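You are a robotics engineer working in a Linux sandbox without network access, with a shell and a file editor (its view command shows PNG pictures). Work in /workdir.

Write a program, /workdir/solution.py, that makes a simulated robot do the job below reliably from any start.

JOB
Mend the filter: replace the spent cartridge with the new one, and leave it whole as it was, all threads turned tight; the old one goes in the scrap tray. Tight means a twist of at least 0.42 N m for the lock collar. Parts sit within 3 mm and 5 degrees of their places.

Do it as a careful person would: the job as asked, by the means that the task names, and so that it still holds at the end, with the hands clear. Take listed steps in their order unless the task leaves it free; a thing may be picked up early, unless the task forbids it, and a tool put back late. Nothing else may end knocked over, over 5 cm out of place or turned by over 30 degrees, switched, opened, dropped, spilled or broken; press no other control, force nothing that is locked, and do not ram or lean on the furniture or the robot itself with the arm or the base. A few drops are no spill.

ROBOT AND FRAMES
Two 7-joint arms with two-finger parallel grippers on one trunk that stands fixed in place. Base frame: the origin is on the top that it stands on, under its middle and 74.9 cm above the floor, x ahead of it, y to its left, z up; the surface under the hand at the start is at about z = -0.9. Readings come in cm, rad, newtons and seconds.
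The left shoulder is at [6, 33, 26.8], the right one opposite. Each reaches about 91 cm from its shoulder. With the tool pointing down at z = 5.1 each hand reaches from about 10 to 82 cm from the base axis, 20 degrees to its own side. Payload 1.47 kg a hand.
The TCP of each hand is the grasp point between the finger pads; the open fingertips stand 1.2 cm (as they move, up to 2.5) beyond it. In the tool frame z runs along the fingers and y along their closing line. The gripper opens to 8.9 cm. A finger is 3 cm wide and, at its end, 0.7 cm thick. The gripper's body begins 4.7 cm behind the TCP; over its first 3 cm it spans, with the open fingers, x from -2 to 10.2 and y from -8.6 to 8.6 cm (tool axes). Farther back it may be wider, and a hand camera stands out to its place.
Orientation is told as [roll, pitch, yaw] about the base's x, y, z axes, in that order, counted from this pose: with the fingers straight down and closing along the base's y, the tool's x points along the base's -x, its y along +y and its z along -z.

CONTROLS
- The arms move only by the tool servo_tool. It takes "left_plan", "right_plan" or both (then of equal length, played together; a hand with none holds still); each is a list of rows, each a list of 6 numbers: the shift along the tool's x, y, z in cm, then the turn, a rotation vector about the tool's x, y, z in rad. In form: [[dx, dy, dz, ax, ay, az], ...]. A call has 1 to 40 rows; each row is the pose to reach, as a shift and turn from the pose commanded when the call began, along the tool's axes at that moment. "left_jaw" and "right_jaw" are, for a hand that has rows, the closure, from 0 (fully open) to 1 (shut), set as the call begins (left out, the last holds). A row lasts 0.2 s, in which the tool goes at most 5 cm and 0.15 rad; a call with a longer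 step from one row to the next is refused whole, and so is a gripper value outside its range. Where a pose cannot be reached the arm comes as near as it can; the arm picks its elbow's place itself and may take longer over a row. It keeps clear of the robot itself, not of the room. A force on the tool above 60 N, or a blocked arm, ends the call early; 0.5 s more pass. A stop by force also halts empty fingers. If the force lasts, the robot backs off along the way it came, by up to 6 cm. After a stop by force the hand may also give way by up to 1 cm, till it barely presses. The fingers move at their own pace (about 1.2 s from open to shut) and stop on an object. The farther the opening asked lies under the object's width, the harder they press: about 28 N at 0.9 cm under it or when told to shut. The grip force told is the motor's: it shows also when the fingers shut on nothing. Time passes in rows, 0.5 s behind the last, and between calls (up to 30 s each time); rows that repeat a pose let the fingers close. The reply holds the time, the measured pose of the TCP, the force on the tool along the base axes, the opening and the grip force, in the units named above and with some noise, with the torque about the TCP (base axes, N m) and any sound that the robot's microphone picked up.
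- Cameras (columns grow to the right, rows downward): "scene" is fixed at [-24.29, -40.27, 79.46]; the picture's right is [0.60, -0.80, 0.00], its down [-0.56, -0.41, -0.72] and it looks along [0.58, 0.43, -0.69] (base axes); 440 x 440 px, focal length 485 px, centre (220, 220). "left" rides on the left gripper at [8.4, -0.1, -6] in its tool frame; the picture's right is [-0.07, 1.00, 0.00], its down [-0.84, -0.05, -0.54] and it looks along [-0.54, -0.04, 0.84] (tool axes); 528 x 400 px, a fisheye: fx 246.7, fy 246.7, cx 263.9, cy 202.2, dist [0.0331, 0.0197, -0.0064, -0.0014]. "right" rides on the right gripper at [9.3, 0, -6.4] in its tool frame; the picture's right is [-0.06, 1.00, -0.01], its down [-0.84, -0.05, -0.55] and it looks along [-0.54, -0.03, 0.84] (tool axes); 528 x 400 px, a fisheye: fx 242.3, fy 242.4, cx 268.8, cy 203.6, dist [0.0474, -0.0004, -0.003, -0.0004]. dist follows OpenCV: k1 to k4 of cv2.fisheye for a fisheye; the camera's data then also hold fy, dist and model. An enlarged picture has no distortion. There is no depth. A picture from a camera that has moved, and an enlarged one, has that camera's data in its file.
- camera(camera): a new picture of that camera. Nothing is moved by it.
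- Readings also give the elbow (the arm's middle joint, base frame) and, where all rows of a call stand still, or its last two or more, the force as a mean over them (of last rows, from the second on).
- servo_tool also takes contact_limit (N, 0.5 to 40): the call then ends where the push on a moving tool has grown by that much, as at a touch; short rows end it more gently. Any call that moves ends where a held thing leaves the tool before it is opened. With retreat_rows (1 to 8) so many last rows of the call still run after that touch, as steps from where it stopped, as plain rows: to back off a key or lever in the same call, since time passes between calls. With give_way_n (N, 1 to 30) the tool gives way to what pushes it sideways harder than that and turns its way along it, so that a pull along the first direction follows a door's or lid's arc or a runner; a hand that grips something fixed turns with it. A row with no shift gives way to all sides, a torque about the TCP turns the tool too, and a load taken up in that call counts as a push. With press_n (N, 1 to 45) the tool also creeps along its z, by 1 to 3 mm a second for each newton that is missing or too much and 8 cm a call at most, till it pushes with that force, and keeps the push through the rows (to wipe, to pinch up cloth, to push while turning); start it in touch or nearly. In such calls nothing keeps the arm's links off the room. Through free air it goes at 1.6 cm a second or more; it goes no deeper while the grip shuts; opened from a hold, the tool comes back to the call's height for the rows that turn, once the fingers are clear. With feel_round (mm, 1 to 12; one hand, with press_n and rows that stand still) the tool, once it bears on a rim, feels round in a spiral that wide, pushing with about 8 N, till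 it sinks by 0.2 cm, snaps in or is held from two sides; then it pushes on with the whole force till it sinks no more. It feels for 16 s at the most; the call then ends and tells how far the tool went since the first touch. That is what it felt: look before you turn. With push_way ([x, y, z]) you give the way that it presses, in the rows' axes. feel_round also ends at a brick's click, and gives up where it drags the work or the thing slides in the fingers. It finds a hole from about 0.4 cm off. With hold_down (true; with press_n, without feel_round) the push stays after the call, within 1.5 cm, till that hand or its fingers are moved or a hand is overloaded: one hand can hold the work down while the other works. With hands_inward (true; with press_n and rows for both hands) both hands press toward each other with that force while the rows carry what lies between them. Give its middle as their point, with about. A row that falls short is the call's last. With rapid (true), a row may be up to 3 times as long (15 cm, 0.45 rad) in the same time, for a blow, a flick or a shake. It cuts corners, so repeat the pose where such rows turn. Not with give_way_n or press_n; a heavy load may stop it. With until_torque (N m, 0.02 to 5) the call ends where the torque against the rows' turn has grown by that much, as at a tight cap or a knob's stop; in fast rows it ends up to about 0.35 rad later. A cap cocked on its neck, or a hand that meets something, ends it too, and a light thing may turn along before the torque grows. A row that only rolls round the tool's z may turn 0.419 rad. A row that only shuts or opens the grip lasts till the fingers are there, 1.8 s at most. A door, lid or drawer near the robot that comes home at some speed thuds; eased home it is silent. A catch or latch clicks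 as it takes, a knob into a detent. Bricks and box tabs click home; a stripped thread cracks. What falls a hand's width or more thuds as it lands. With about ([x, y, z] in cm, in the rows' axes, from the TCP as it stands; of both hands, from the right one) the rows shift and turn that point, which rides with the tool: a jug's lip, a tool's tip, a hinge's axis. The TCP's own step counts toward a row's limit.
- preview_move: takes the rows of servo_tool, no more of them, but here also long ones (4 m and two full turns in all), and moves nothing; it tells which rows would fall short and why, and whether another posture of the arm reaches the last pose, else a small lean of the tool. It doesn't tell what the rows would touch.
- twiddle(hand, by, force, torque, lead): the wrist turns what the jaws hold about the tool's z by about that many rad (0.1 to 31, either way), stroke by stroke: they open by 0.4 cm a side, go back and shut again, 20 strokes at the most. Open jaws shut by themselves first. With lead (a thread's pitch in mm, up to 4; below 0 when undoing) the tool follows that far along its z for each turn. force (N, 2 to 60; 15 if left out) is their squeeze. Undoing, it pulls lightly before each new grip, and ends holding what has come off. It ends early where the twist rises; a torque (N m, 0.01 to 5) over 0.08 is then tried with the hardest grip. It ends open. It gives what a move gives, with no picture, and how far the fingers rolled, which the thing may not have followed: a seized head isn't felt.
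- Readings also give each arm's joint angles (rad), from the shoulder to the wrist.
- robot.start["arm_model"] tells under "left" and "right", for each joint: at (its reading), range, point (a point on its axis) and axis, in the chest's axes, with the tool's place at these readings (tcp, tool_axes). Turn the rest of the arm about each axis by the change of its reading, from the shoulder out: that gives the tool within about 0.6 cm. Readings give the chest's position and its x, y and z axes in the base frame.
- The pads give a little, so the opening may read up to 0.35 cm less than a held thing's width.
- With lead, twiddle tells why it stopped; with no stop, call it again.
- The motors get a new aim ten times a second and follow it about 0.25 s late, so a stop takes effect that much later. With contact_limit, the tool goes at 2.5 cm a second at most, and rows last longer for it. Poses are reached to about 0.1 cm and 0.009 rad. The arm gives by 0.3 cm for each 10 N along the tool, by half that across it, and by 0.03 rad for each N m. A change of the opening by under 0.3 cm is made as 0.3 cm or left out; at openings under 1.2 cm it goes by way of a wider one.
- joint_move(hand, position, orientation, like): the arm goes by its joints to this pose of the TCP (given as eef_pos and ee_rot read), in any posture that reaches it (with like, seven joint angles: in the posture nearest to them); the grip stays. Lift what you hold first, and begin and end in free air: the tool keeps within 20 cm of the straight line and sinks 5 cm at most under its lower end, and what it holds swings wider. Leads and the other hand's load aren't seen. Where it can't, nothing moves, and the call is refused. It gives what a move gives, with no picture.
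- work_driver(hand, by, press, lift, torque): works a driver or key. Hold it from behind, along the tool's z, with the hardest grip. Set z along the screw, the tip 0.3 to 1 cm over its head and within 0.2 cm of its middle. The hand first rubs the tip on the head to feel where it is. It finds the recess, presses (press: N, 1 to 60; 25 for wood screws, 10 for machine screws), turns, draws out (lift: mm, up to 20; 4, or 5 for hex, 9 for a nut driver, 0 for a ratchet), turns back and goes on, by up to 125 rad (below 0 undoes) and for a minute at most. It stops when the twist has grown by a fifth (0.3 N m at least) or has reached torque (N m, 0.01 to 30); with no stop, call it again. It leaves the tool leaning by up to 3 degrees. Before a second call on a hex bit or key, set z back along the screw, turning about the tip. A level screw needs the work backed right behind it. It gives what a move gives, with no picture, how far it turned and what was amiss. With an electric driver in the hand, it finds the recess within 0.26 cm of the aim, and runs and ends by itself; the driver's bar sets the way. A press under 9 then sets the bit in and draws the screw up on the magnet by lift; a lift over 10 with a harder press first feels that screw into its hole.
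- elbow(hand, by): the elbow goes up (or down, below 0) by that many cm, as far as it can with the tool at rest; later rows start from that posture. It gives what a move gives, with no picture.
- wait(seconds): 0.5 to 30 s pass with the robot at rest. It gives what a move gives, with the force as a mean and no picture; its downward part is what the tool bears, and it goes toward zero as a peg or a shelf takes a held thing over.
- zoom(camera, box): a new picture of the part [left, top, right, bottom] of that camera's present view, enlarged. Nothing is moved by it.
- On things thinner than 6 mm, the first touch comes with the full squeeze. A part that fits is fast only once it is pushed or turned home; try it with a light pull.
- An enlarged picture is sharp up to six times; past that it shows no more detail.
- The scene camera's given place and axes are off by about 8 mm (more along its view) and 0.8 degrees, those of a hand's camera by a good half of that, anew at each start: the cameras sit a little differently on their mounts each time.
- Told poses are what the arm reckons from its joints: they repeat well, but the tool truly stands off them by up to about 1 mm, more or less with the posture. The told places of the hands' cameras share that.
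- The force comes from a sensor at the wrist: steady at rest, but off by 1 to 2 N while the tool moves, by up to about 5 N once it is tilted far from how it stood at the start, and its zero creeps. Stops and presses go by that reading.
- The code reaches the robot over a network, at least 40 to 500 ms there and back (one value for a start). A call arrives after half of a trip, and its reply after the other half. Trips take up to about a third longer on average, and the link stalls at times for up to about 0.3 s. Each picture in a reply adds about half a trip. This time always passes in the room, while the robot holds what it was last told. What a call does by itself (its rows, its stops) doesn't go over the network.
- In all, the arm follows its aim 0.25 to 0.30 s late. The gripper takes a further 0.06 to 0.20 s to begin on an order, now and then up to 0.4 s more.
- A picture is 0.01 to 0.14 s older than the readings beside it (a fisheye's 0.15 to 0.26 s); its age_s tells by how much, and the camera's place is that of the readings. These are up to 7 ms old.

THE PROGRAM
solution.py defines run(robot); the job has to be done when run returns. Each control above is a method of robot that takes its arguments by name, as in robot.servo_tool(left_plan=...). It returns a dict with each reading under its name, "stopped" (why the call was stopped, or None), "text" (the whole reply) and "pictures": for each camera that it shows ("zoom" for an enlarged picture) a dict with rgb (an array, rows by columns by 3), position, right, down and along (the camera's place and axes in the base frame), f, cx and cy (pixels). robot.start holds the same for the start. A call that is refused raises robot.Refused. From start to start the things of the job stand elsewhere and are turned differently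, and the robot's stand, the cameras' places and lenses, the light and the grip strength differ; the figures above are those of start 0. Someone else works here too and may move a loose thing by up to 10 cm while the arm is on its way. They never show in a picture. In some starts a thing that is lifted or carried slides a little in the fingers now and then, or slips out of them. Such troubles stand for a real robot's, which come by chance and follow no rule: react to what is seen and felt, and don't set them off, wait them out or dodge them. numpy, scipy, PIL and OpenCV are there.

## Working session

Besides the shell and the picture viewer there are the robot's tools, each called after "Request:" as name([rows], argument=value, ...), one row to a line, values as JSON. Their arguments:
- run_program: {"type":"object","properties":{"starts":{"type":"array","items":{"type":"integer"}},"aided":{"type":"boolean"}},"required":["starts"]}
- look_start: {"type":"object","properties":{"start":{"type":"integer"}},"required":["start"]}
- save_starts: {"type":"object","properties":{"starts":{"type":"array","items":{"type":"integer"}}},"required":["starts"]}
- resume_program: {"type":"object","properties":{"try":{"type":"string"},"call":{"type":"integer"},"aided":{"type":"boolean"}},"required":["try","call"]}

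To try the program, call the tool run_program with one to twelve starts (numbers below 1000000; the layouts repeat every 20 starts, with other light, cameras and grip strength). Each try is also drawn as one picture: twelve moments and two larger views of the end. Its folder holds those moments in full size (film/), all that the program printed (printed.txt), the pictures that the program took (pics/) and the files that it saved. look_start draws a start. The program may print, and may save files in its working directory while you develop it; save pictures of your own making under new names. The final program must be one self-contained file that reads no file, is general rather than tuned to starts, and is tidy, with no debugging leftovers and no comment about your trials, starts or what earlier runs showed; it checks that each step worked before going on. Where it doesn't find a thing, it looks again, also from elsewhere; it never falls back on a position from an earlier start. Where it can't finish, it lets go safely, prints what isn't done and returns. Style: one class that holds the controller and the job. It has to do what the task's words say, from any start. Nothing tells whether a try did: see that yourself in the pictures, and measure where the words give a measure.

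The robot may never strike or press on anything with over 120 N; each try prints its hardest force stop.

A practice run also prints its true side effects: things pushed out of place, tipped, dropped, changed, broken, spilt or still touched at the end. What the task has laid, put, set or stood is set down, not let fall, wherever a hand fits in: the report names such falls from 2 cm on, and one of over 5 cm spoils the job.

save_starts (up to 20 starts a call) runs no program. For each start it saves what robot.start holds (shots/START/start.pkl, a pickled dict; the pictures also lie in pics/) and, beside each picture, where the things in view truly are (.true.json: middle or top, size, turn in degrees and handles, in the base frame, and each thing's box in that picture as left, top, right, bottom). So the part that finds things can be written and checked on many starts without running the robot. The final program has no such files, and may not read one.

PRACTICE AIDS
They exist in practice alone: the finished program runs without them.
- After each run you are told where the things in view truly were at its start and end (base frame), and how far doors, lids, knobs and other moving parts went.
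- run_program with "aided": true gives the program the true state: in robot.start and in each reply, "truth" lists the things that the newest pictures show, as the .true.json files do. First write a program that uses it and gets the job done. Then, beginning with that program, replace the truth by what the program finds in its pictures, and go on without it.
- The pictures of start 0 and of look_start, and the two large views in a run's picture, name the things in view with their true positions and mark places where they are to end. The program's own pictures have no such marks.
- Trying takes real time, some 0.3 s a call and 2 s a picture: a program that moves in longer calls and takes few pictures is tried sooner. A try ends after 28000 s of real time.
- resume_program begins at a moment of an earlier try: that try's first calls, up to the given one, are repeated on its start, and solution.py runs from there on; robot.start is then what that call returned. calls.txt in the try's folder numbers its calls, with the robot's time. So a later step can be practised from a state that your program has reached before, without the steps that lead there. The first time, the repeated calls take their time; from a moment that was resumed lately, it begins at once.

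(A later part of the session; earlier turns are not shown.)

View /tmp/m220.png

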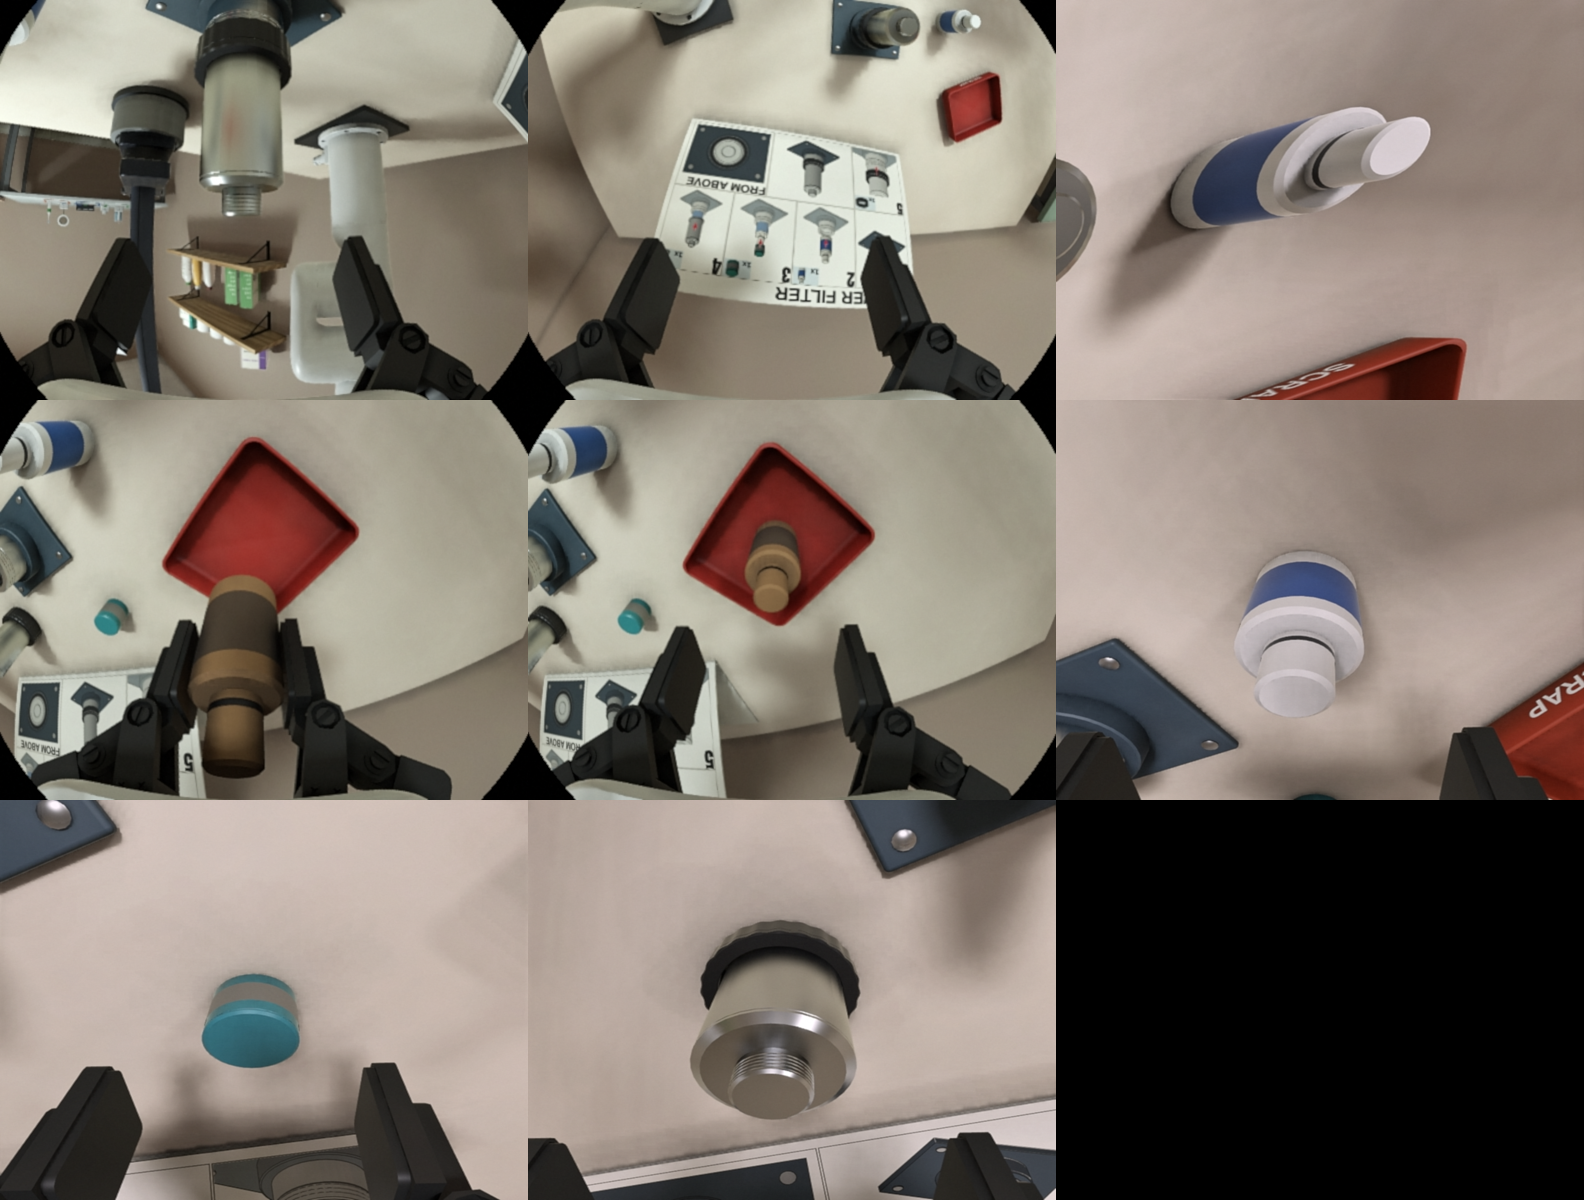

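```bash
cd /workdir && sed -n 1,78p solution.py && sed -n 415,523p solution.py
```

```text
"""Replaces the cartridge of the shower filter.

Lengths are in cm and angles in rad. A hand's pose is the vector [x, y, z, azimuth, lean]: the camera's
side of the hand faces the azimuth, and the wrist leans that way from upright by the lean. The filter's
measures are those of a filter with a collar 6 cm wide; the size of the real one is measured.
"""
import contextlib
import functools

import cv2
import numpy as np
from scipy import ndimage, optimize
from scipy.spatial.transform import Rotation

# -------------------------------------------------------------------- the robot

UP = np.array([0.0, 0.0, 1.0])
FINGERS_DOWN = np.diag([-1.0, 1.0, -1.0])
SIDE = {"left": 1.0, "right": -1.0}
SHOULDER = {"left": np.array([6.0, 33.0]), "right": np.array([6.0, -33.0])}
SHOULDER_HEIGHT, ARM_FOLDED, ARM_STRETCHED = 26.8, 12.5, 63.5
WRIST, WRIST_OFFSET = 24.7, 7.6
FULL_GAP, FINGERTIP = 8.9, 2.45
MAX_ROWS, ROW_DECIMALS = 40, 2
# A height that is clear of everything on the table, and the places where the right and the left hand wait.
HIGH, READY, ASIDE = 38.0, (33.0, -22.0), (26.0, 60.0)
# The first six joint angles with which the waiting left arm's shoulder is turned out of the way.
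ASIDE_JOINTS = [0.2, -0.5, -1.0, 2.1, -0.4, 1.5]
# The points of the tool that go on the axis of the collar, and on that of another part.
PAD, PINCH = np.array([-0.4, 0.0, 1.3]), np.array([0.0, 0.0, 1.8])
# Leans with which a part is gripped, and for each the lean with which it is then set down.
UPRIGHT, SLANTED, AHEAD, BACK = 0.0, -0.5, 0.5, -1.07
SETTING_LEAN = {UPRIGHT: UPRIGHT, SLANTED: SLANTED, AHEAD: BACK, BACK: AHEAD}
COLLAR_LEAN = 0.83
# The robot's own pillars on the table: (x, y, radius, top).
PILLARS = [(0.0, 0.0, 5.0, 14.0), (4.5, 0.0, 3.5, 13.0), (-1.0, 0.0, 3.0, 80.0),
           (6.0, 33.0, 9.0, 80.0), (6.0, -33.0, 10.0, 35.0)]
# Balls that fill the gripper and the wrist, in the tool's axes: (x, y, z, radius).
HAND = np.array([(0, 6.5, -5.8, 2.0), (0, -6.5, -5.8, 2.0), (0, 3, -7, 2.5), (0, -3, -7, 2.5), (9.3, 0, -7, 2.3),
                 (5.5, 0, -10, 2.5), (-3.6, 0, -10, 2.5), (0, 0, -12, 4.5), (0, 0, -18, 5.0), (0, 0, -25, 6.0)])

# -------------------------------------------------------------------- the filter

RIVETS = np.array([[5.0, 3.5], [-5.0, 3.5], [-5.0, -3.5], [5.0, -3.5]])
PLATE_HALF = np.array([6.0, 4.5])
PLATE_HEIGHT, RIVET_HEIGHT, FILTER_HEIGHT = 0.6, 0.65, 15.4
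COLLAR_WIDTH, COLLAR_HEIGHT, PITCH = 6.0, 5.1, 0.3
# Twists in N m: the one aimed at, and the one that will do if the pads slip on the collar.
TIGHT, FIRM = 0.75, 0.55

NEW, SPENT, SCREEN, BOWL = "new cartridge", "spent cartridge", "screen", "bowl"
# Each part is round. Its outline runs through corners (height, radius, colour), where the colour says
# whether the stretch up to that corner has the part's telling colour (1), hasn't (-1) or may have (0).
CARTRIDGE = np.array([(0.0, 0.0, 0), (0.05, 1.85, -1), (1.35, 1.83, -1), (5.0, 1.82, 1), (5.85, 1.85, -1),
                      (6.1, 1.62, -1), (6.2, 1.0, -1), (6.65, 1.02, 0), (8.6, 1.02, -1), (8.78, 0.85, -1),
                      (8.8, 0.0, -1)])
SHAPE = {NEW: CARTRIDGE,
         SPENT: np.abs(CARTRIDGE),
         SCREEN: np.array([(0.0, 0.0, 0), (0.02, 1.45, 1), (0.65, 1.43, 1), (2.2, 1.43, -1), (2.85, 1.45, 1),
                           (2.99, 1.33, 1), (3.0, 0.0, 0)]),
         BOWL: np.array([(0.0, 0.0, 0), (0.01, 2.95, 0), (1.95, 2.95, 0), (2.0, 2.25, 1), (2.5, 2.25, 1),
                         (7.8, 2.25, -1), (8.2, 2.25, -1), (8.68, 1.95, -1), (8.7, 0.95, -1), (10.1, 0.95, 0),
                         (10.19, 0.85, -1), (10.2, 0.0, -1)])}
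WIDTH = {NEW: 3.7, SPENT: 3.7, SCREEN: 2.9, BOWL: 4.5}
# The height of a part's foot over the table when it sits in the filter.
SEAT = {NEW: 4.0, SPENT: 4.0, SCREEN: 10.2, BOWL: 5.2}
# Heights over a part's foot: of its coloured band, and of the point that is gripped.
BAND = {NEW: 3.2, SPENT: 3.2, SCREEN: 1.5, BOWL: 1.2}
GRIP = {NEW: 3.8, SPENT: 3.8, SCREEN: 1.3, BOWL: 5.3}
# Heights of a part over its seat: where it is well clear, and below which it has entered and can't fall off.
CLEAR = {NEW: 4.5, SPENT: 4.5, SCREEN: 5.0, BOWL: 12.0}
ENTERED = {NEW: 1.05, SCREEN: 2.2, BOWL: 0.7}
# The least score at which a match in a picture is taken for the part.
LIKELY = 0.12


# -------------------------------------------------------------------- geometry

class FilterMender:
    """Controls the arms, finds the parts and does the job. A step that fails raises RuntimeError."""

    def __init__(self, robot):
        self.robot = robot
        self.state = dict(robot.start)
        self.hand = "right"
        self.aim, self.azimuth, self.waiting, self.mount, self.mount_error = {}, {}, {}, {}, {}
        for self.hand in SIDE:
            place, axes = self.aim[self.hand] = self.measured()
            wrist = bearing(place[:2] - SHOULDER[self.hand]) + SIDE[self.hand] * self.reading("joint angles")[6]
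            self.azimuth[self.hand] = nearest_turn(bearing(axes[:, 0]), wrist)
            lens = robot.start["pictures"][self.hand]
            self.mount[self.hand] = dict(lens, position=(lens["position"] - place) @ axes,
                                         axes=axes.T @ np.c_[lens["right"], lens["down"], lens["along"]])
            self.mount_error[self.hand] = np.zeros(6)
        self.table, self.scale = 0.0, 1.0
        self.leaflet = self.tray = self.plate = self.axis = None
        self.parts, self.unreached = {}, []
        self.held = self.hold = self.setting_lean = None
        self.collar_offset, self.loose_turn = np.zeros(2), 0.0

    # ---------------------------------------------------------------- the arm

    def reading(self, name):
        return np.array(self.state[f"{self.hand}_{name}"], float)

    def measured(self):
        return self.reading("eef_pos"), Rotation.from_euler("xyz", self.reading("ee_rot")).as_matrix() @ FINGERS_DOWN

    def pose(self):
        """The pose at which the working hand is aimed."""
        place, axes = self.aim[self.hand]
        azimuth = nearest_turn(bearing(axes[:, 1]) + np.pi / 2, self.azimuth[self.hand])
        return np.r_[place, azimuth, np.arctan2(-axes[2, 0], -axes[2, 2])]

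    def play(self, path, gap=None, **options):
        """Leads the hand through the poses, a row each. Tells whether it reached the last one unstopped."""
        if gap is not None:
            options[f"{self.hand}_jaw"] = float(np.clip(1.0 - gap / FULL_GAP, 0.0, 1.0))
        for first in range(0, len(path), MAX_ROWS):
            part = np.array([self.pose(), *path[first:first + MAX_ROWS]])
            place, axes = self.aim[self.hand]
            shifts = np.round((part[:, :3] - place) @ axes, ROW_DECIMALS)
            part[:, :3] = place + shifts @ axes.T
            rows = [np.r_[shift, Rotation.from_matrix(axes.T @ axes_of(pose)).as_rotvec()].tolist()
                    for shift, pose in zip(shifts[1:], part[1:])]
            self.state.update(self.robot.servo_tool(**{f"{self.hand}_plan": rows}, **options))
            if not self.follow_aim(part, yielded="press_n" in options):
                return False
        return True

    def follow_aim(self, path, yielded):
        """Keeps track of the commanded pose, from which the next rows count."""
        place, axes = self.measured()

        def miss(pose):
            return np.r_[place - pose[:3], 8.0 * Rotation.from_matrix(axes @ axes_of(pose).T).as_rotvec()]

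        arrived = not self.state["stopped"] and np.linalg.norm(miss(path[-1])) < 0.6
        last = path[-1] if arrived else min(path, key=lambda pose: np.linalg.norm(miss(pose)))
        self.azimuth[self.hand] = last[3]
        self.aim[self.hand] = place, axes
        if arrived and not yielded:
            loaded = self.reading("gripper_force") > 5.0 and last[4] > 0.1
            drift = (0.0 if loaded else 0.3) * miss(last)
            self.aim[self.hand] = last[:3] + drift[:3], Rotation.from_rotvec(drift[3:] / 8.0).as_matrix() @ axes_of(last)
        return arrived

    def move(self, *poses, step=4.0, rest=0, **options):
        """Goes straight from pose to pose, then rests for some rows."""
        path = [self.pose()]
        for pose in poses:
            path += line(path[-1], np.asarray(pose, float), step)
        return self.play(path[1:] + [path[-1]] * rest, **options)

    def raise_elbow(self):
        """Brings the elbow back up if it has swung out, which keeps the forearm clear of the table's things."""
        place, axes = self.measured()
        forward = bearing(place[:2] - WRIST * axes[:2, 2] - SHOULDER[self.hand])
        out = (self.reading("elbow")[:2] - SHOULDER[self.hand]) @ heading(forward + np.pi / 2)
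        if abs(out) > 7.0:
            with contextlib.suppress(self.robot.Refused):
                self.state.update(self.robot.elbow(hand=self.hand, by=30.0))

    def posture(self):
        """The working hand's azimuth, position and orientation, and its arm's joint angles."""
        return self.pose()[3], *(self.reading(name).tolist() for name in ("eef_pos", "ee_rot", "joint angles"))

    def take_posture(self, azimuth, position, orientation, joints):
        with contextlib.suppress(self.robot.Refused):
            self.state.update(self.robot.joint_move(hand=self.hand, position=position, orientation=orientation, like=joints))
            self.aim[self.hand], self.azimuth[self.hand] = self.measured(), azimuth

    def unwind(self):
        """Takes an arm with an empty hand back to its waiting posture if the wrist has flipped over."""
        roll, bend = self.reading("joint angles")[4:6]
        if abs(roll) > np.pi / 2 and bend < 0.0 and not self.held:
            self.move(self.lifted_to(self.pose(), HIGH))
            self.take_posture(*self.waiting[self.hand])

    def set_gap(self, gap):
        """Drives the fingers toward an opening and returns the one at which they stop."""
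        jaw = float(np.clip(1.0 - gap / FULL_GAP, 0.0, 1.0))
        self.state.update(self.robot.servo_tool(**{f"{self.hand}_plan": [[0.0] * 6], f"{self.hand}_jaw": jaw}))
        return float(self.reading("finger_gap"))

    # ---------------------------------------------------------------- the camera
```

```bash
cd /workdir && sed -n 700,742p solution.py; sed -n 808,1207p solution.py
```

```text
                if len(places) and self.leaflet and self.tray:
                    break
        return places[:3]

    def feel_top(self, expected):
        """The z of what stands on the filter's axis, felt with the shut fingertips."""
        above = self.best_pose(np.r_[self.axis, expected + 3.5], FINGERTIP * UP, 0.0)
        self.travel(above)
        self.set_gap(0.0)
        self.move(raised(above, -7.0), step=0.3, contact_limit=3)
        top = self.measured()[0][2] - FINGERTIP
        self.move(above)
        return top

    def measure_filter(self, near):
        """Finds the filter's axis and size, the table's height and the camera's error. Tells whether it is there."""
        views = []
        for azimuth, along, across, z, lean in ((2.9, 0, 0, 25, 0), (1.9, 6, 0, 23, 0), (0.9, -3, 0, 27, 0),
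                                                (-0.2, -2, 7, 23, 0), (-1.2, 0, -8, 24, 0), (-1.2, 12, 0, 20, 0.5)):
            place = near + along * heading(azimuth) + across * heading(azimuth + np.pi / 2)
            self.travel([*place, z, azimuth, lean], rest=2)
            views.append(self.photograph(np.r_[near, 0.0], 9.0))
        plate, sightings = match_rivets(views, near)
        if len(sightings) < 8:
            return False
        plate, _, agreeing = fit_plate(plate, sightings)
        if agreeing >= 7:
            self.set_plate(plate)
            plate, self.mount_error[self.hand], agreeing = fit_plate(plate, sightings, self.feel_top(self.height(FILTER_HEIGHT)))
            self.set_plate(plate)
        return agreeing >= 7

    def set_plate(self, plate):
        self.axis, self.table, self.scale = plate[:2], plate[2], plate[4]
        self.plate = {"middle": self.axis, "turn": plate[3], "half": PLATE_HALF * self.scale,
                      "floor": self.height(PLATE_HEIGHT), "top": self.height(RIVET_HEIGHT)}
        self.parts[BOWL] = self.seat_of(BOWL)

    def seat_of(self, name):
        """The foot and axis of a part that sits in the filter."""
        return np.r_[self.axis, self.height(SEAT[name])], self.scale * UP

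    def open_table(self, view, name):
        if not self.search(self.spot_tray):
            raise RuntimeError("the scrap tray wasn't found")

    def is_seated(self, name):
        return np.linalg.norm(self.parts[name][0][:2] - self.axis) < 1.0

    def assembly(self):
        """The names of the filter's fixed parts and of those that sit in it."""
        return ["housing", "plate", *filter(self.is_seated, self.parts)]

    # ---------------------------------------------------------------- handling parts

    def opening_for(self, name):
        return WIDTH[name] * self.scale + 2.6

    def tray_is_awkward(self):
        """Whether an upright hand can't get over the tray, or has failed to."""
        over = np.r_[self.tray["middle"], self.height(6.0), 0.0, UPRIGHT]
        failures = sum(np.linalg.norm(pose[:2] - over[:2]) < 4.0 and pose[4] == UPRIGHT for pose in self.unreached)
        return failures > 1 or not self.in_reach(over)

    def grip_for(self, name):
        """The pose that grips a part. On a fallen one the hand leans if there is room, to turn it up by a quarter turn."""
        foot, axis = self.parts[name]
        place, ignore = foot + GRIP[name] * axis, self.assembly() if self.is_seated(name) else [name]
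        if axis[2] < -0.5:
            attitudes = [(None, AHEAD, 0.0), (None, UPRIGHT, 3.0)]
        elif axis[2] < 0.5:
            place[2] = max(place[2], self.table + 1.8)
            attitudes = [(bearing(way), lean, cost) for way in (axis, -axis) for lean, cost in ((UPRIGHT, 2.5), (SLANTED, 3.0))]
            if name != SPENT:
                attitudes += [(bearing(axis), AHEAD, 0.0), (bearing(-axis), BACK, 0.5)]
        else:
            attitudes = [(None, UPRIGHT, 0.0), (None, SLANTED, 3.0)]
        if name == SPENT and self.tray_is_awkward():
            attitudes = [attitude for attitude in attitudes if attitude[1] == SLANTED]
        return self.best_pose(place, PINCH, self.opening_for(name), ignore, attitudes)

    def approach(self, name):
        """Brings the open hand over a part, also if that has moved. Gives the pose that grips it."""
        over = (SHAPE[name][-1, 0] - GRIP[name]) * self.scale + 3.2
        for _ in range(6):
            if not self.is_seated(name):
                self.fetch(name)
            foot, axis = self.parts[name]
            viewpoint = raised(self.grip_for(name), over)
            viewpoint[4] *= axis[2] > 0.5
            self.travel(viewpoint, gap=self.opening_for(name), rest=2)
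            if not self.is_seated(name):
                self.find(name)
            grip = self.grip_for(name)
            if np.linalg.norm(self.parts[name][0] - foot) < 1.5 and self.travel(raised(grip, over)):
                return grip
        raise RuntimeError(f"the hand doesn't get over the {name}")

    def squeeze(self, name):
        """Shuts the fingers, and tells whether the part is between them."""
        width = WIDTH[name] * self.scale
        return abs(self.set_gap(width - 1.0) - width) < 0.5

    def pick(self, name):
        """Grips a part and lifts it. Tells whether the hand holds it."""
        grip = self.approach(name)
        above, seated = self.pose(), self.is_seated(name)
        if not (self.move(grip, step=0.5, contact_limit=5) and self.squeeze(name)):
            self.unreached.append(grip)
            self.set_gap(self.opening_for(name))
            self.move(above)
            if seated:
                self.seek(name)
            return False
        (foot, axis), (place, axes) = self.parts[name], self.measured()
        self.held, self.hold = name, np.array([foot - place, axis]) @ axes * [1.0, 0.0, 1.0]
        self.setting_lean = SETTING_LEAN[grip[4]]
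        loose, clear = raised(grip, 1.5), raised(grip, CLEAR[name] * self.scale if seated else 2.5)
        self.play(line(grip, loose, 0.25) + line(loose, clear, 0.75) + [clear])
        return self.holding()

    def holding(self):
        """Tells whether the part is still between the fingers. One that has slipped out is taken to be below them."""
        name = self.held
        if not self.squeeze(name):
            print(f"The {name} slipped out of the fingers.")
            self.held, self.parts[name] = None, (np.r_[self.pose()[:2], self.table], self.scale * UP)
            if self.is_seated(name):
                self.parts[name] = self.seat_of(name)
            self.set_gap(self.opening_for(name))
        return self.held is not None

    def setting_pose(self, foot, ignore=(), azimuth=None):
        """The pose that stands the held part with its foot on a place."""
        height = GRIP[self.held]
        return self.best_pose(foot + height * self.scale * UP, self.hold[0] + height * self.hold[1],
                              self.opening_for(self.held), ignore, [(azimuth, self.setting_lean, 0.0)])

    def carry(self, pose):
        """Takes the held part along to a pose. Tells whether it got there."""
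        arrived = self.travel(pose, rest=2)
        return self.holding() and arrived

    def lower(self, down):
        """Goes down, gently from just over a pose, till the held part bears on something. Tells whether it is still held."""
        near = raised(down, 1.5)
        self.play(line(self.pose(), near, 0.4) + line(near, raised(down, -3.5), 0.15), contact_limit=3)
        return self.holding()

    def release(self):
        """Lets go of the held part and lifts the hand off it."""
        name, self.held = self.held, None
        place, axes = self.measured()
        self.parts[name] = place + axes @ self.hold[0], axes @ self.hold[1]
        self.set_gap(self.opening_for(name))
        self.move(raised(self.pose(), (SHAPE[name][-1, 0] - GRIP[name]) * self.scale + 4.0), step=2.0, rest=2)

    def set_down(self, down, over):
        if not (self.carry(raised(down, over)) and self.lower(down)):
            return False
        self.release()
        return True

    def park(self, keep_off=None):
        """Sets the held part on a free place; a fallen one where there is room to turn it up."""
        if self.hold[1, 2] < -0.7 * self.scale and self.setting_lean in (UPRIGHT, SLANTED):
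            foot, azimuth = self.free_places(1.5, keep_off)[0], None
        else:
            foot, azimuth = self.turning_place(keep_off)
        return self.set_down(self.setting_pose(foot, azimuth=azimuth), 4.0)

    def scrap(self):
        """Sets the spent cartridge in the tray, and checks by sight that the tray is round it.

        If the upright hand doesn't get there, the cartridge is parked to be gripped at a slant."""
        def in_tray():
            return self.setting_pose(np.r_[self.tray["middle"], self.tray["floor"]], ["tray"])

        def is_inside():
            foot, axis = self.parts[SPENT]
            return beyond(self.tray, foot + GRIP[SPENT] * axis) < -1.5

        def needs_new_grip():
            return self.held and self.setting_lean == UPRIGHT and self.tray_is_awkward()

        viewpoint, placed = raised(in_tray(), 9.0), False
        viewpoint[:2] += 18.0 * viewpoint[4] * heading(viewpoint[3])
        if self.carry(viewpoint):
            self.find_tray()
            placed = not needs_new_grip() and self.set_down(in_tray(), 5.0)
        if (needs_new_grip() and self.park()) or self.held:
            return False
        self.find_tray()
        if not (placed and is_inside()):
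            self.seek(SPENT)
        return is_inside()

    def press_home(self, down):
        """Presses the held part down while it finds its way, and eases off. Tells whether it has entered its seat."""
        def press(force, **options):
            self.play([self.pose()] * 20, press_n=force, **options)
            return (self.pose()[2] - down[2]) / self.scale

        left = press(6, give_way_n=1)
        if 0.0 < left - ENTERED[self.held] < 0.6:
            left = press(8, feel_round=6)
        for force in (25, 42):
            if self.held == NEW and 0.1 < left < ENTERED[NEW]:
                left = press(force, give_way_n=1)
        return press(2, give_way_n=1) < ENTERED[self.held]

    def insert(self):
        """Puts the held part in its seat, and checks its height by touch. Held amiss, it is parked to be gripped anew."""
        name = self.held
        down = self.setting_pose(self.seat_of(name)[0], self.assembly())
        above = raised(down, CLEAR[name] * self.scale)
        if self.hold[1, 2] < -0.95 * self.scale:
            if not (self.carry(above) and self.lower(down)):
                return False
            if self.press_home(down):
                self.release()
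                self.parts[name] = self.seat_of(name)
                top = self.height(SEAT[name] + SHAPE[name][-1, 0])
                return abs(self.feel_top(top) - top) < 0.2
            self.move(raised(above, 2.0), step=0.5)
        self.park()
        return False

    def fetch(self, name):
        """Has the left hand bring back a part that has rolled out of the right one's reach."""
        if self.hand == "right" and self.parts[name][0][1] > 5.0 and not self.in_reach(self.grip_for(name)):
            self.travel([*READY, HIGH, self.pose()[3], UPRIGHT])
            self.hand = "left"
            self.shift(name, self.park)
            self.get_ready()

    def shift(self, name, put):
        """Takes a part and puts it away, as often as it needs."""
        if not any((self.held or self.pick(name)) and put() for _ in range(8)):
            raise RuntimeError(f"the {name} couldn't be put in its place")

    # ---------------------------------------------------------------- the lock collar

    def collar_pose(self, azimuth, rise, back=0.0):
        """The pose with the pads on the collar, which stands higher than tight by the rise; or drawn back from it."""
        middle = np.r_[self.axis + self.collar_offset, self.height(COLLAR_HEIGHT) + rise]
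        return pose_at(middle, azimuth, COLLAR_LEAN, PAD + back * UP)

    def sweep(self, ignore=()):
        """The longest run of azimuths through which the hand can swing round the collar."""
        def clear(azimuth):
            poses = [self.collar_pose(azimuth, rise, back) for rise, back in ((0.0, 0.0), (0.0, 3.0), (11.0, 3.0))]
            return all(self.clearance(pose, FULL_GAP, [*ignore, *self.assembly()]) > 1.5
                       and self.in_reach(pose, 3.0) and not self.has_failed(pose) for pose in poses)

        azimuths = bearing(self.axis - SHOULDER[self.hand]) + np.arange(-2.7, 2.75, 0.1)
        runs, count = ndimage.label([clear(azimuth) for azimuth in azimuths])
        return max((azimuths[runs == number][:18] for number in range(1, count + 1)), key=len, default=azimuths[:0])

    def reach_collar(self, rise):
        """Brings the open fingers round the collar at the low end of their sweep. Gives the sweep's ends."""
        while len(sweep := self.sweep()) >= 4:
            above, before, on = (self.collar_pose(sweep[0], *pair) for pair in ((11.0, 3.0), (rise, 3.0), (rise, 0.0)))
            if self.travel(above, gap=FULL_GAP) and self.move(before, on, step=0.5, contact_limit=8):
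                self.raise_elbow()
                return sweep[0], sweep[-1]
            self.unreached.append(on)
            self.move(self.lifted_to(self.pose(), above[2]), step=2.0)
        raise RuntimeError("there is no room to turn the collar")

    def grip_collar(self):
        """Shuts the fingers on the collar. It draws the hand to its middle, which tells the axis better."""
        before = self.measured()[0]
        if abs(self.set_gap(0.0) - COLLAR_WIDTH * self.scale) > 0.45:
            raise RuntimeError("the fingers missed the collar")
        place, axes = self.measured()
        self.collar_offset += 0.5 * ((place - before) @ axes[:, 1]) * axes[:2, 1]

    def let_collar_go(self):
        self.set_gap(COLLAR_WIDTH * self.scale + 1.5)

    def swing(self, end, rises, **options):
        """Swings the hand round the filter's axis to an azimuth, from one rise to another."""
        start = self.pose()[3]
        pairs = np.linspace([start, rises[0]], [end, rises[1]], int(abs(end - start) / 0.13) + 2)
        return self.play([self.collar_pose(*pair) for pair in pairs], **options)

    def leave_collar(self):
        self.set_gap(FULL_GAP)
        self.move(*(self.collar_pose(self.pose()[3], rise, 3.0) for rise in (1.0, 11.0)), step=2.0)

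    def twist(self):
        """The torque on the hand about the filter's axis, in N m."""
        lever = (self.measured()[0] - np.r_[self.axis, 0.0]) / 100.0
        return self.reading("ft_torque")[2] + np.cross(lever, self.reading("force"))[2]

    def collar_is_free(self):
        """Tells whether the gripped collar is off its thread, by how far it follows a light pull."""
        pose = self.pose()
        self.move(raised(pose, 0.4), step=0.2, rest=2)
        followed, pull = self.measured()[0][2] - pose[2], -self.reading("force")[2]
        self.move(pose, rest=1)
        pull += self.reading("force")[2]
        return followed > 0.28 and pull < 3.0

    def unscrew(self):
        """Turns the collar off its thread, and notes the turn that this surely took."""
        rise, turned = 0.0, 0.0
        low, high = self.reach_collar(rise)
        while turned < 40.0:
            higher = rise + PITCH * (high - low) / (2 * np.pi)
            self.grip_collar()
            if not self.swing(high, (rise, higher)):
                high = self.pose()[3]
                if high < low + 0.25:
                    break
            if self.collar_is_free():
                self.leave_collar()
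                self.loose_turn = max(self.loose_turn, turned)
                return
            rise, turned = min(higher, self.scale), turned + high - low
            self.let_collar_go()
            self.swing(low, (higher, rise))
            self.raise_elbow()
        raise RuntimeError("the collar doesn't come off")

    def idle_twist(self, low, high, rise):
        """Swings the open hand through its sweep. Gives the twist that the sensor reads unloaded, by the azimuth."""
        azimuths, twists = np.linspace(low, high, 5), []
        for azimuth in azimuths:
            self.swing(azimuth, (rise, rise))
            twists.append(self.twist())
        return functools.partial(np.interp, xp=azimuths, fp=twists)

    def screw_on(self):
        """Screws the collar on: quickly through the turn known to be loose, then feeling the twist.

        Tells whether it came tight, and not before it had run down its thread."""
        rise, turned, wary_till, firm_steps = 0.9 * self.scale, 0.0, 0.0, 0
        low, high = self.reach_collar(rise)
        while turned < 32.0:
            azimuth, twist, idle = high, 0.0, self.idle_twist(low, high, rise)
            self.grip_collar()
            while azimuth > low + 0.01:
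                quick = self.loose_turn - 0.7 - turned if turned >= wary_till else 0.0
                step = min(azimuth - low, max(quick, 0.06) if twist < 0.15 else 0.02)
                lower = max(rise - PITCH * step / (2 * np.pi), 0.0)
                guard = {"until_torque": 0.4 + max(float(idle(low) - idle(high)), 0.0)} if step > 0.1 else {}
                if not self.swing(azimuth - step, (rise, lower), **guard):
                    step = max(azimuth - self.pose()[3], 0.01)
                    wary_till = turned + step + 1.5
                azimuth, turned, rise = azimuth - step, turned + step, lower
                twist = self.twist() - idle(azimuth)
                firm_steps += twist > FIRM
                if firm_steps > (1 if twist > TIGHT else 5):
                    print(f"The lock collar stands fast at {twist:.2f} N m, after {turned / (2 * np.pi):.1f} turns.")
                    self.leave_collar()
                    return turned > 10.0
            self.let_collar_go()
            self.raise_elbow()
        self.leave_collar()
        return False

    # ---------------------------------------------------------------- the job

    def get_ready(self):
        """Parks the left arm aside and lifts the right hand."""
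        for self.hand, place, turned_back in (("left", ASIDE, -2.0), ("right", READY, 0.0)):
            pose = self.pose()
            self.move(raised(pose, max(HIGH - pose[2], 0.0)), [*place, HIGH, turned_back if pose[3] < 0 else 2.8, UPRIGHT])
            if self.hand == "left":
                *where, joints = self.posture()
                self.take_posture(*where, ASIDE_JOINTS + joints[6:])
            self.waiting.setdefault(self.hand, self.posture())

    def look_around(self):
        for _ in range(2):
            self.table, self.plate, self.parts, self.mount_error[self.hand] = 0.0, None, {}, np.zeros(6)
            if any(self.measure_filter(place) for place in self.survey()):
                break
        else:
            raise RuntimeError("the filter wasn't found")
        if not self.tray:
            self.find_tray()
        self.find(NEW)

    def make_room(self):
        """Stands the new cartridge elsewhere if it is in the way of the hand that turns the collar."""
        if len(self.sweep()) < min(13, len(self.sweep([NEW]))):
            self.shift(NEW, lambda: self.park(self.sweep([NEW])))

    def take_bowl_off(self):
        """Looks again at what may have been moved, then stands the bowl on a free place."""
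        self.search(self.spot_tray)
        self.seek(NEW)
        self.parts[SPENT], self.parts[SCREEN] = self.seat_of(SPENT), self.seat_of(SCREEN)
        self.shift(BOWL, self.park)

    def lock(self):
        """Screws the collar tight. If it binds early or doesn't take the thread, it is undone and set on anew."""
        for _ in range(3):
            if self.screw_on():
                return
            self.unscrew()
            self.shift(BOWL, self.insert)
        raise RuntimeError("the collar doesn't run tight on its thread")

    def withdraw(self):
        """Sets down what the hand still holds, opens it and lifts it clear."""
        for _ in range(3):
            if self.held:
                self.park()
        if self.held and self.lower(raised(self.pose(), self.table + 3.0 - self.pose()[2])):
            self.release()
        self.set_gap(FULL_GAP)
        pose = self.pose()
        pose[:3] -= 3.0 * axes_of(pose)[:, 2]
        self.move(pose, self.lifted_to(pose, 30.0), step=2.0)

    def mend(self):
        steps = [("get the hands ready", self.get_ready),
                 ("find the filter and the new cartridge", self.look_around),
                 ("make room round the filter", self.make_room),
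                 ("unscrew the lock collar", self.unscrew),
                 ("take the bowl off", self.take_bowl_off),
                 ("take the screen off", lambda: self.shift(SCREEN, self.park)),
                 ("put the spent cartridge in the scrap tray", lambda: self.shift(SPENT, self.scrap)),
                 ("put the new cartridge in", lambda: self.shift(NEW, self.insert)),
                 ("put the screen back", lambda: self.shift(SCREEN, self.insert)),
                 ("put the bowl back", lambda: self.shift(BOWL, self.insert)),
                 ("screw the lock collar tight", self.lock)]
        try:
            while steps:
                steps[0][1]()
                steps.pop(0)
        except (RuntimeError, ValueError, self.robot.Refused) as error:
            print(f"Stopped: {error}. Not done: {'; '.join(words for words, _ in steps)}.")
        with contextlib.suppress(self.robot.Refused):
            self.withdraw()


def run(robot):
    FilterMender(robot).mend()
```

```bash
cd /workdir && cat dev/build.sh; ls dev; cat dev/ed.py
```

```text
#!/bin/bash
# build.sh [final | RUN STEPSLEFT]
cd /workdir/dev
P="p0_head.py p0d_consts.py p0b_vision.py p0c_parts.py p1_arm.py p2_room.py p3_find.py p4_parts.py p5_collar.py p6_job.py"
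if [ "$1" = final ]; then cat $P | grep -v '#DBG' > ../solution.py; else (cat $P; echo "_RESUME='$1 $2'.split()"; cat dbg.py $EXTRA) > ../solution.py; fi
python3 ../solution.py && wc -l ../solution.py
base.py
build.sh
c1.py
cal.pkl
dbg.py
e1.py
e2.py
e3.py
e4.py
e5.py
e6.py
e7.py
e8.py
ed.py
kin.py
p0_head.py
p0b_vision.py
p0c_parts.py
p0d_consts.py
p1_arm.py
p2_room.py
p3_find.py
p4_parts.py
p5_collar.py
p6_job.py
sum.py
sum2.py
t1.py
t2.py
t3.py
t4.py
t5.py
t6.py
t7.py
t8.py
u2.py
util.py
x1.py
x2.py
x3.py
x4.py
x5.py
x6.py
x7.py
def ed(f,*pairs):
    p='/workdir/dev/'+f; s=open(p).read()
    for a,b in zip(pairs[::2],pairs[1::2]):
        assert s.count(a)==1,(f,s.count(a),a)
        s=s.replace(a,b)
    open(p,'w').write(s)
def block(f,start,end,new):
    p='/workdir/dev/'+f; s=open(p).read(); i=s.index(start); j=s.index(end,i+1) if end else len(s)
    open(p,'w').write(s[:i]+new+s[j:])
```

```bash
cd /workdir && cat dev/dbg.py; grep -n DBG dev/p*.py | head -40; dev/build.sh
```

```text
import pickle as _pk, traceback as _tb
np.set_printoptions(precision=2, suppress=True, linewidth=220)
_TN = {NEW: "new cartridge", SPENT: "spent cartridge", SCREEN: "sediment screen", BOWL: "filter bowl"}
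_M = []
class _Spy:
    def __init__(s, robot):
        s._r = robot; s.start = robot.start; s.Refused = robot.Refused; s.T = {}; s.f = open("log.txt", "w"); s.t = 0; s.see(robot.start)
    def log(s, *a):
        print(f"[{s._r._n} {s.t:.0f}]", *[round(float(x), 2) if isinstance(x, (float, np.floating)) else x for x in a], file=s.f, flush=True)
    def see(s, r):
        s.t = r.get("t", s.t); s.fresh = set()
        for t in r.get("truth") or []:
            if "centre" not in t: continue
            o = s.T.get(t["name"]); s.fresh.add(t["name"])
            if o is None or np.linalg.norm(np.subtract(o["centre"], t["centre"])) > 0.15 or abs(o.get("tilt", 0) - t.get("tilt", 0)) > 1:
                s.log("      T", t["name"], t["centre"], "tilt", t.get("tilt"), t.get("foot_top_z"))
            if o is not None and np.linalg.norm(np.subtract(o["centre"], t["centre"])[:2]) > 0.6 and _M and t["name"] not in (_TN.get(_M[0].held), "lock collar"):
                s.log("! MOVED", t["name"], o["centre"], t["centre"], t.get("tilt"), "hand", _M[0].measured()[0])
            s.T[t["name"]] = t
        for l in r.get("text", "").split("\n"):
            if any(k in l for k in ("sound", "hear", "thud", "click", "crack", "slid", "slip")): s.log("      TEXT", l[:200])
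    def __getattr__(s, n):
        f = getattr(s._r, n)
        def call(**k):
            r = f(**k); s.see(r); return r
        return call
def _dump(self, view):
    v = dict(view, rgb=None, T={k: v for k, v in self.robot.T.items() if k in self.robot.fresh}, n=self.robot._r._n, held=self.held, hold=self.hold, parts=dict(self.parts), plate=getattr(self, "fitted", None), tray=self.tray, err=self.mount_error[self.hand], leaflet=self.leaflet, gap=self.reading("finger_gap"))
    self.views.append(v)
def _note(self, tag):
    place, axes = self.measured(); rel = None
    if self.held:
        self.photograph(place + axes @ (self.hold[0] + 2.5 * self.hold[1]), 6.0)
        t = self.robot.T.get(_TN[self.held])
        if t and _TN[self.held] in self.robot.fresh:
            rel = ((t["centre"] - place) @ axes - self.hold[0] - self.hold[1] * SHAPE[self.held][-1][0] / 2, t.get("tilt"))
    self.log("  ", tag, place, "F", self.reading("force"), "gap", self.reading("finger_gap"), self.reading("gripper_force"), "REL", rel)
def _checkpoint(self, steps):
    self.log("==", len(steps), steps[0][0], "call", self.robot._r._n - 1)
    _pk.dump({k: v for k, v in self.__dict__.items() if k != "robot"}, open(f"state{len(steps)}.pkl", "wb"))
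def _resume(self, steps):
    _M.append(self)
    if not _RESUME: return steps
    self.__dict__.update(_pk.load(open(f"/workdir/runs/{_RESUME[0]}/state{_RESUME[1]}.pkl", "rb")))
    self.__dict__.setdefault("ready", {"right": [2.8, [33,-22,38], [0,0,2.8-np.pi], [0.8,-0.3,-0.3,2.2,-0.1,1.3,-2.2]]})
    return steps[-int(_RESUME[1]):]
if _RESUME:
    def _init(self, robot): self.robot = robot
    FilterMender.__init__ = _init
FilterMender.checkpoint = _checkpoint; FilterMender.resume = _resume
FilterMender.dump = _dump; FilterMender.note = _note; FilterMender.log = lambda self, *a: self.robot.log(*a); FilterMender.views = []
_run = run
def run(robot):
    spy = _Spy(robot)
    try: _run(spy)
    except Exception:
        spy.log(_tb.format_exc()); print(_tb.format_exc()[-600:])
    _pk.dump(FilterMender.views, open("views.pkl", "wb"))
dev/p0c_parts.py:81:    fit_part.last = colour[best[0]], edges[best[0]]  #DBG
dev/p0c_parts.py:92:    turned_right.last = rim - bore  #DBG
dev/p1_arm.py:50:                self.log("  short", part[-1], self.pose(), str(self.state["stopped"]).replace("the force on the tool changed by as much as was asked", "TOUCH|").split("|")[0][:250])  #DBG
dev/p1_arm.py:86:                self.log("  elbow", out, self.reading("elbow"), self.reading("joint angles"), self.measured()[0] - place, self.state["stopped"])  #DBG
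dev/p1_arm.py:96:            self.log("  posture", self.reading("joint angles"), self.state["stopped"])  #DBG
dev/p1_arm.py:102:            self.log("! UNWIND", self.reading("joint angles"))  #DBG
dev/p1_arm.py:128:        self.dump(view)  #DBG
dev/p2_room.py:113:            if room < 0.4: self.log("! TIGHT", room, self.clearance(goal))  #DBG
dev/p2_room.py:114:            if corners[0][2] > max(goal[2], self.pose()[2]) + 12: self.log("! HIGH", corners[0][2])  #DBG
dev/p3_find.py:30:        self.log("  top", top - expected)  #DBG
dev/p3_find.py:49:        self.log("plate", plate, self.mount_error[self.hand], agreeing, len(sightings))  #DBG
dev/p3_find.py:53:        self.fitted = plate  #DBG
dev/p3_find.py:94:        self.fits = fits  #DBG
dev/p3_find.py:97:        self.log("  fit", name, len(self.views) - 1, *best)  #DBG
dev/p3_find.py:107:                if name == SCREEN: self.log("  bore", turned_right.last, self.parts[name][1])  #DBG
dev/p3_find.py:117:        self.log("  tray", tray)  #DBG
dev/p4_parts.py:57:            self.log("! MISSED", name, self.pose() - grip, self.reading("finger_gap"))  #DBG
dev/p4_parts.py:67:        self.note("gripped")  #DBG
dev/p4_parts.py:76:            self.note("LOST")  #DBG
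dev/p4_parts.py:92:        self.note("carry")  #DBG
dev/p4_parts.py:94:        self.note("carried")  #DBG
dev/p4_parts.py:101:        self.note("lowered")  #DBG
dev/p4_parts.py:102:        self.log("  left", self.pose()[2] - down[2])  #DBG
dev/p4_parts.py:112:        self.photograph(self.parts[name][0] + 2.5 * UP)  #DBG
dev/p4_parts.py:158:            self.log("  pressed", force, self.pose() - down, self.reading("force"))  #DBG
dev/p4_parts.py:178:                self.note("seated")  #DBG
dev/p4_parts.py:192:            self.log("! FETCH", name)  #DBG
dev/p5_collar.py:22:            self.log("sweep", np.degrees(sweep[[0, -1]]).round())  #DBG
dev/p5_collar.py:64:        self.log("  pull", pull, followed, self.collar_offset, self.reading("force"), self.reading("joint angles"))  #DBG
dev/p5_collar.py:94:        self.log("  idle", np.array(twists))  #DBG
dev/p5_collar.py:106:            self.log("  stroke", turned, self.twist(), self.reading("force"), self.reading("finger_gap"))  #DBG
dev/p5_collar.py:118:                self.log("    ", turned, twist)  #DBG
dev/p5_collar.py:120:                    self.log("  tight", turned, twist, self.reading("force"))  #DBG
dev/p6_job.py:56:        self.photograph()  #DBG
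dev/p6_job.py:70:        steps = self.resume(steps)  #DBG
dev/p6_job.py:73:                self.checkpoint(steps)  #DBG
1304 ../solution.py
```

Request:
run_program(starts=[224,226,221], aided=true)

```text
start 224: the program ran to its end; ended at 822 s after 487 calls; force stops 0; side effects: none; picture: runs/048_start224/film.png
truly, at the start (base frame, cm): new cartridge middle [30.1, -12.3, 4.1], turned 24.0 degrees; filter bowl middle [28.6, -1.1, 10.2], turned -98.0 degrees; lock collar middle [28.6, -1.1, 4.8], turned -98.0 degrees; scrap top [27.3, 19.9, 0.0], turned -55.0 degrees; leaflet middle [49.2, -15.4, 13.2], turned -110.0 degrees; scrap tray middle [27.3, 19.9, 1.0], turned -55.0 degrees
truly, at the end (base frame, cm): new cartridge middle [28.6, -1.1, 8.2], turned 18.0 degrees; filter bowl middle [28.6, -1.1, 10.2], turned -98.0 degrees; lock collar middle [28.6, -1.1, 4.8], turned -58.0 degrees; spent cartridge middle [27.3, 20.0, 4.5], turned -103.0 degrees; scrap top [27.3, 19.9, 0.0], turned -55.0 degrees; leaflet middle [49.2, -15.4, 13.2], turned -110.0 degrees; scrap tray middle [27.3, 19.9, 1.0], turned -55.0 degrees
The lock collar stands fast at 0.83 N m, after 2.6 turns.

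start 226: the program ran to its end; ended at 762 s after 393 calls; force stops 0; side effects: none; picture: runs/048_start226/film.png
truly, at the start (base frame, cm): new cartridge middle [19.1, -5.2, 3.2], turned -146.0 degrees; filter bowl middle [29.4, 10.0, 8.8], turned -87.0 degrees; lock collar middle [29.4, 10.0, 3.9], turned -87.0 degrees; scrap top [29.0, 32.7, -0.6], turned -85.0 degrees; leaflet middle [59.6, 11.6, 12.0], turned -76.0 degrees; scrap tray middle [29.0, 32.7, 0.6], turned -85.0 degrees
truly, at the end (base frame, cm): new cartridge middle [29.4, 10.0, 7.0], turned -149.0 degrees; filter bowl middle [29.4, 10.0, 8.8], turned -87.0 degrees; lock collar middle [29.4, 10.0, 3.9], turned -60.0 degrees; spent cartridge middle [29.1, 32.6, 3.6], turned -95.0 degrees; scrap top [29.0, 32.8, -0.6], turned -85.0 degrees; leaflet middle [59.6, 11.6, 12.0], turned -76.0 degrees; scrap tray middle [29.0, 32.8, 0.6], turned -85.0 degrees
The lock collar stands fast at 1.01 N m, after 3.5 turns.

start 221: the program ran to its end; ended at 942 s after 499 calls; force stops 0; side effects: none; picture: runs/048_start221/film.png
truly, at the start (base frame, cm): new cartridge middle [25.8, -5.4, 3.7], turned 171.0 degrees; filter bowl middle [24.1, 2.9, 9.2], turned -84.0 degrees; lock collar middle [24.1, 2.9, 4.3], turned -84.0 degrees; scrap top [25.6, 22.2, 0.0], turned -104.0 degrees; leaflet middle [50.4, 3.8, 12.6], turned -97.0 degrees; scrap tray middle [25.6, 22.2, 1.1], turned -104.0 degrees
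truly, at the end (base frame, cm): new cartridge middle [24.1, 2.9, 7.4], turned -143.0 degrees; filter bowl middle [24.1, 2.9, 9.2], turned -86.0 degrees; lock collar middle [24.1, 2.9, 4.3], turned -75.0 degrees; spent cartridge middle [25.8, 22.3, 4.1], turned -86.0 degrees; scrap top [25.6, 22.2, 0.0], turned -104.0 degrees; leaflet middle [50.4, 3.8, 12.6], turned -97.0 degrees; scrap tray middle [25.6, 22.2, 1.1], turned -104.0 degrees
The lock collar stands fast at 0.82 N m, after 2.5 turns.
```

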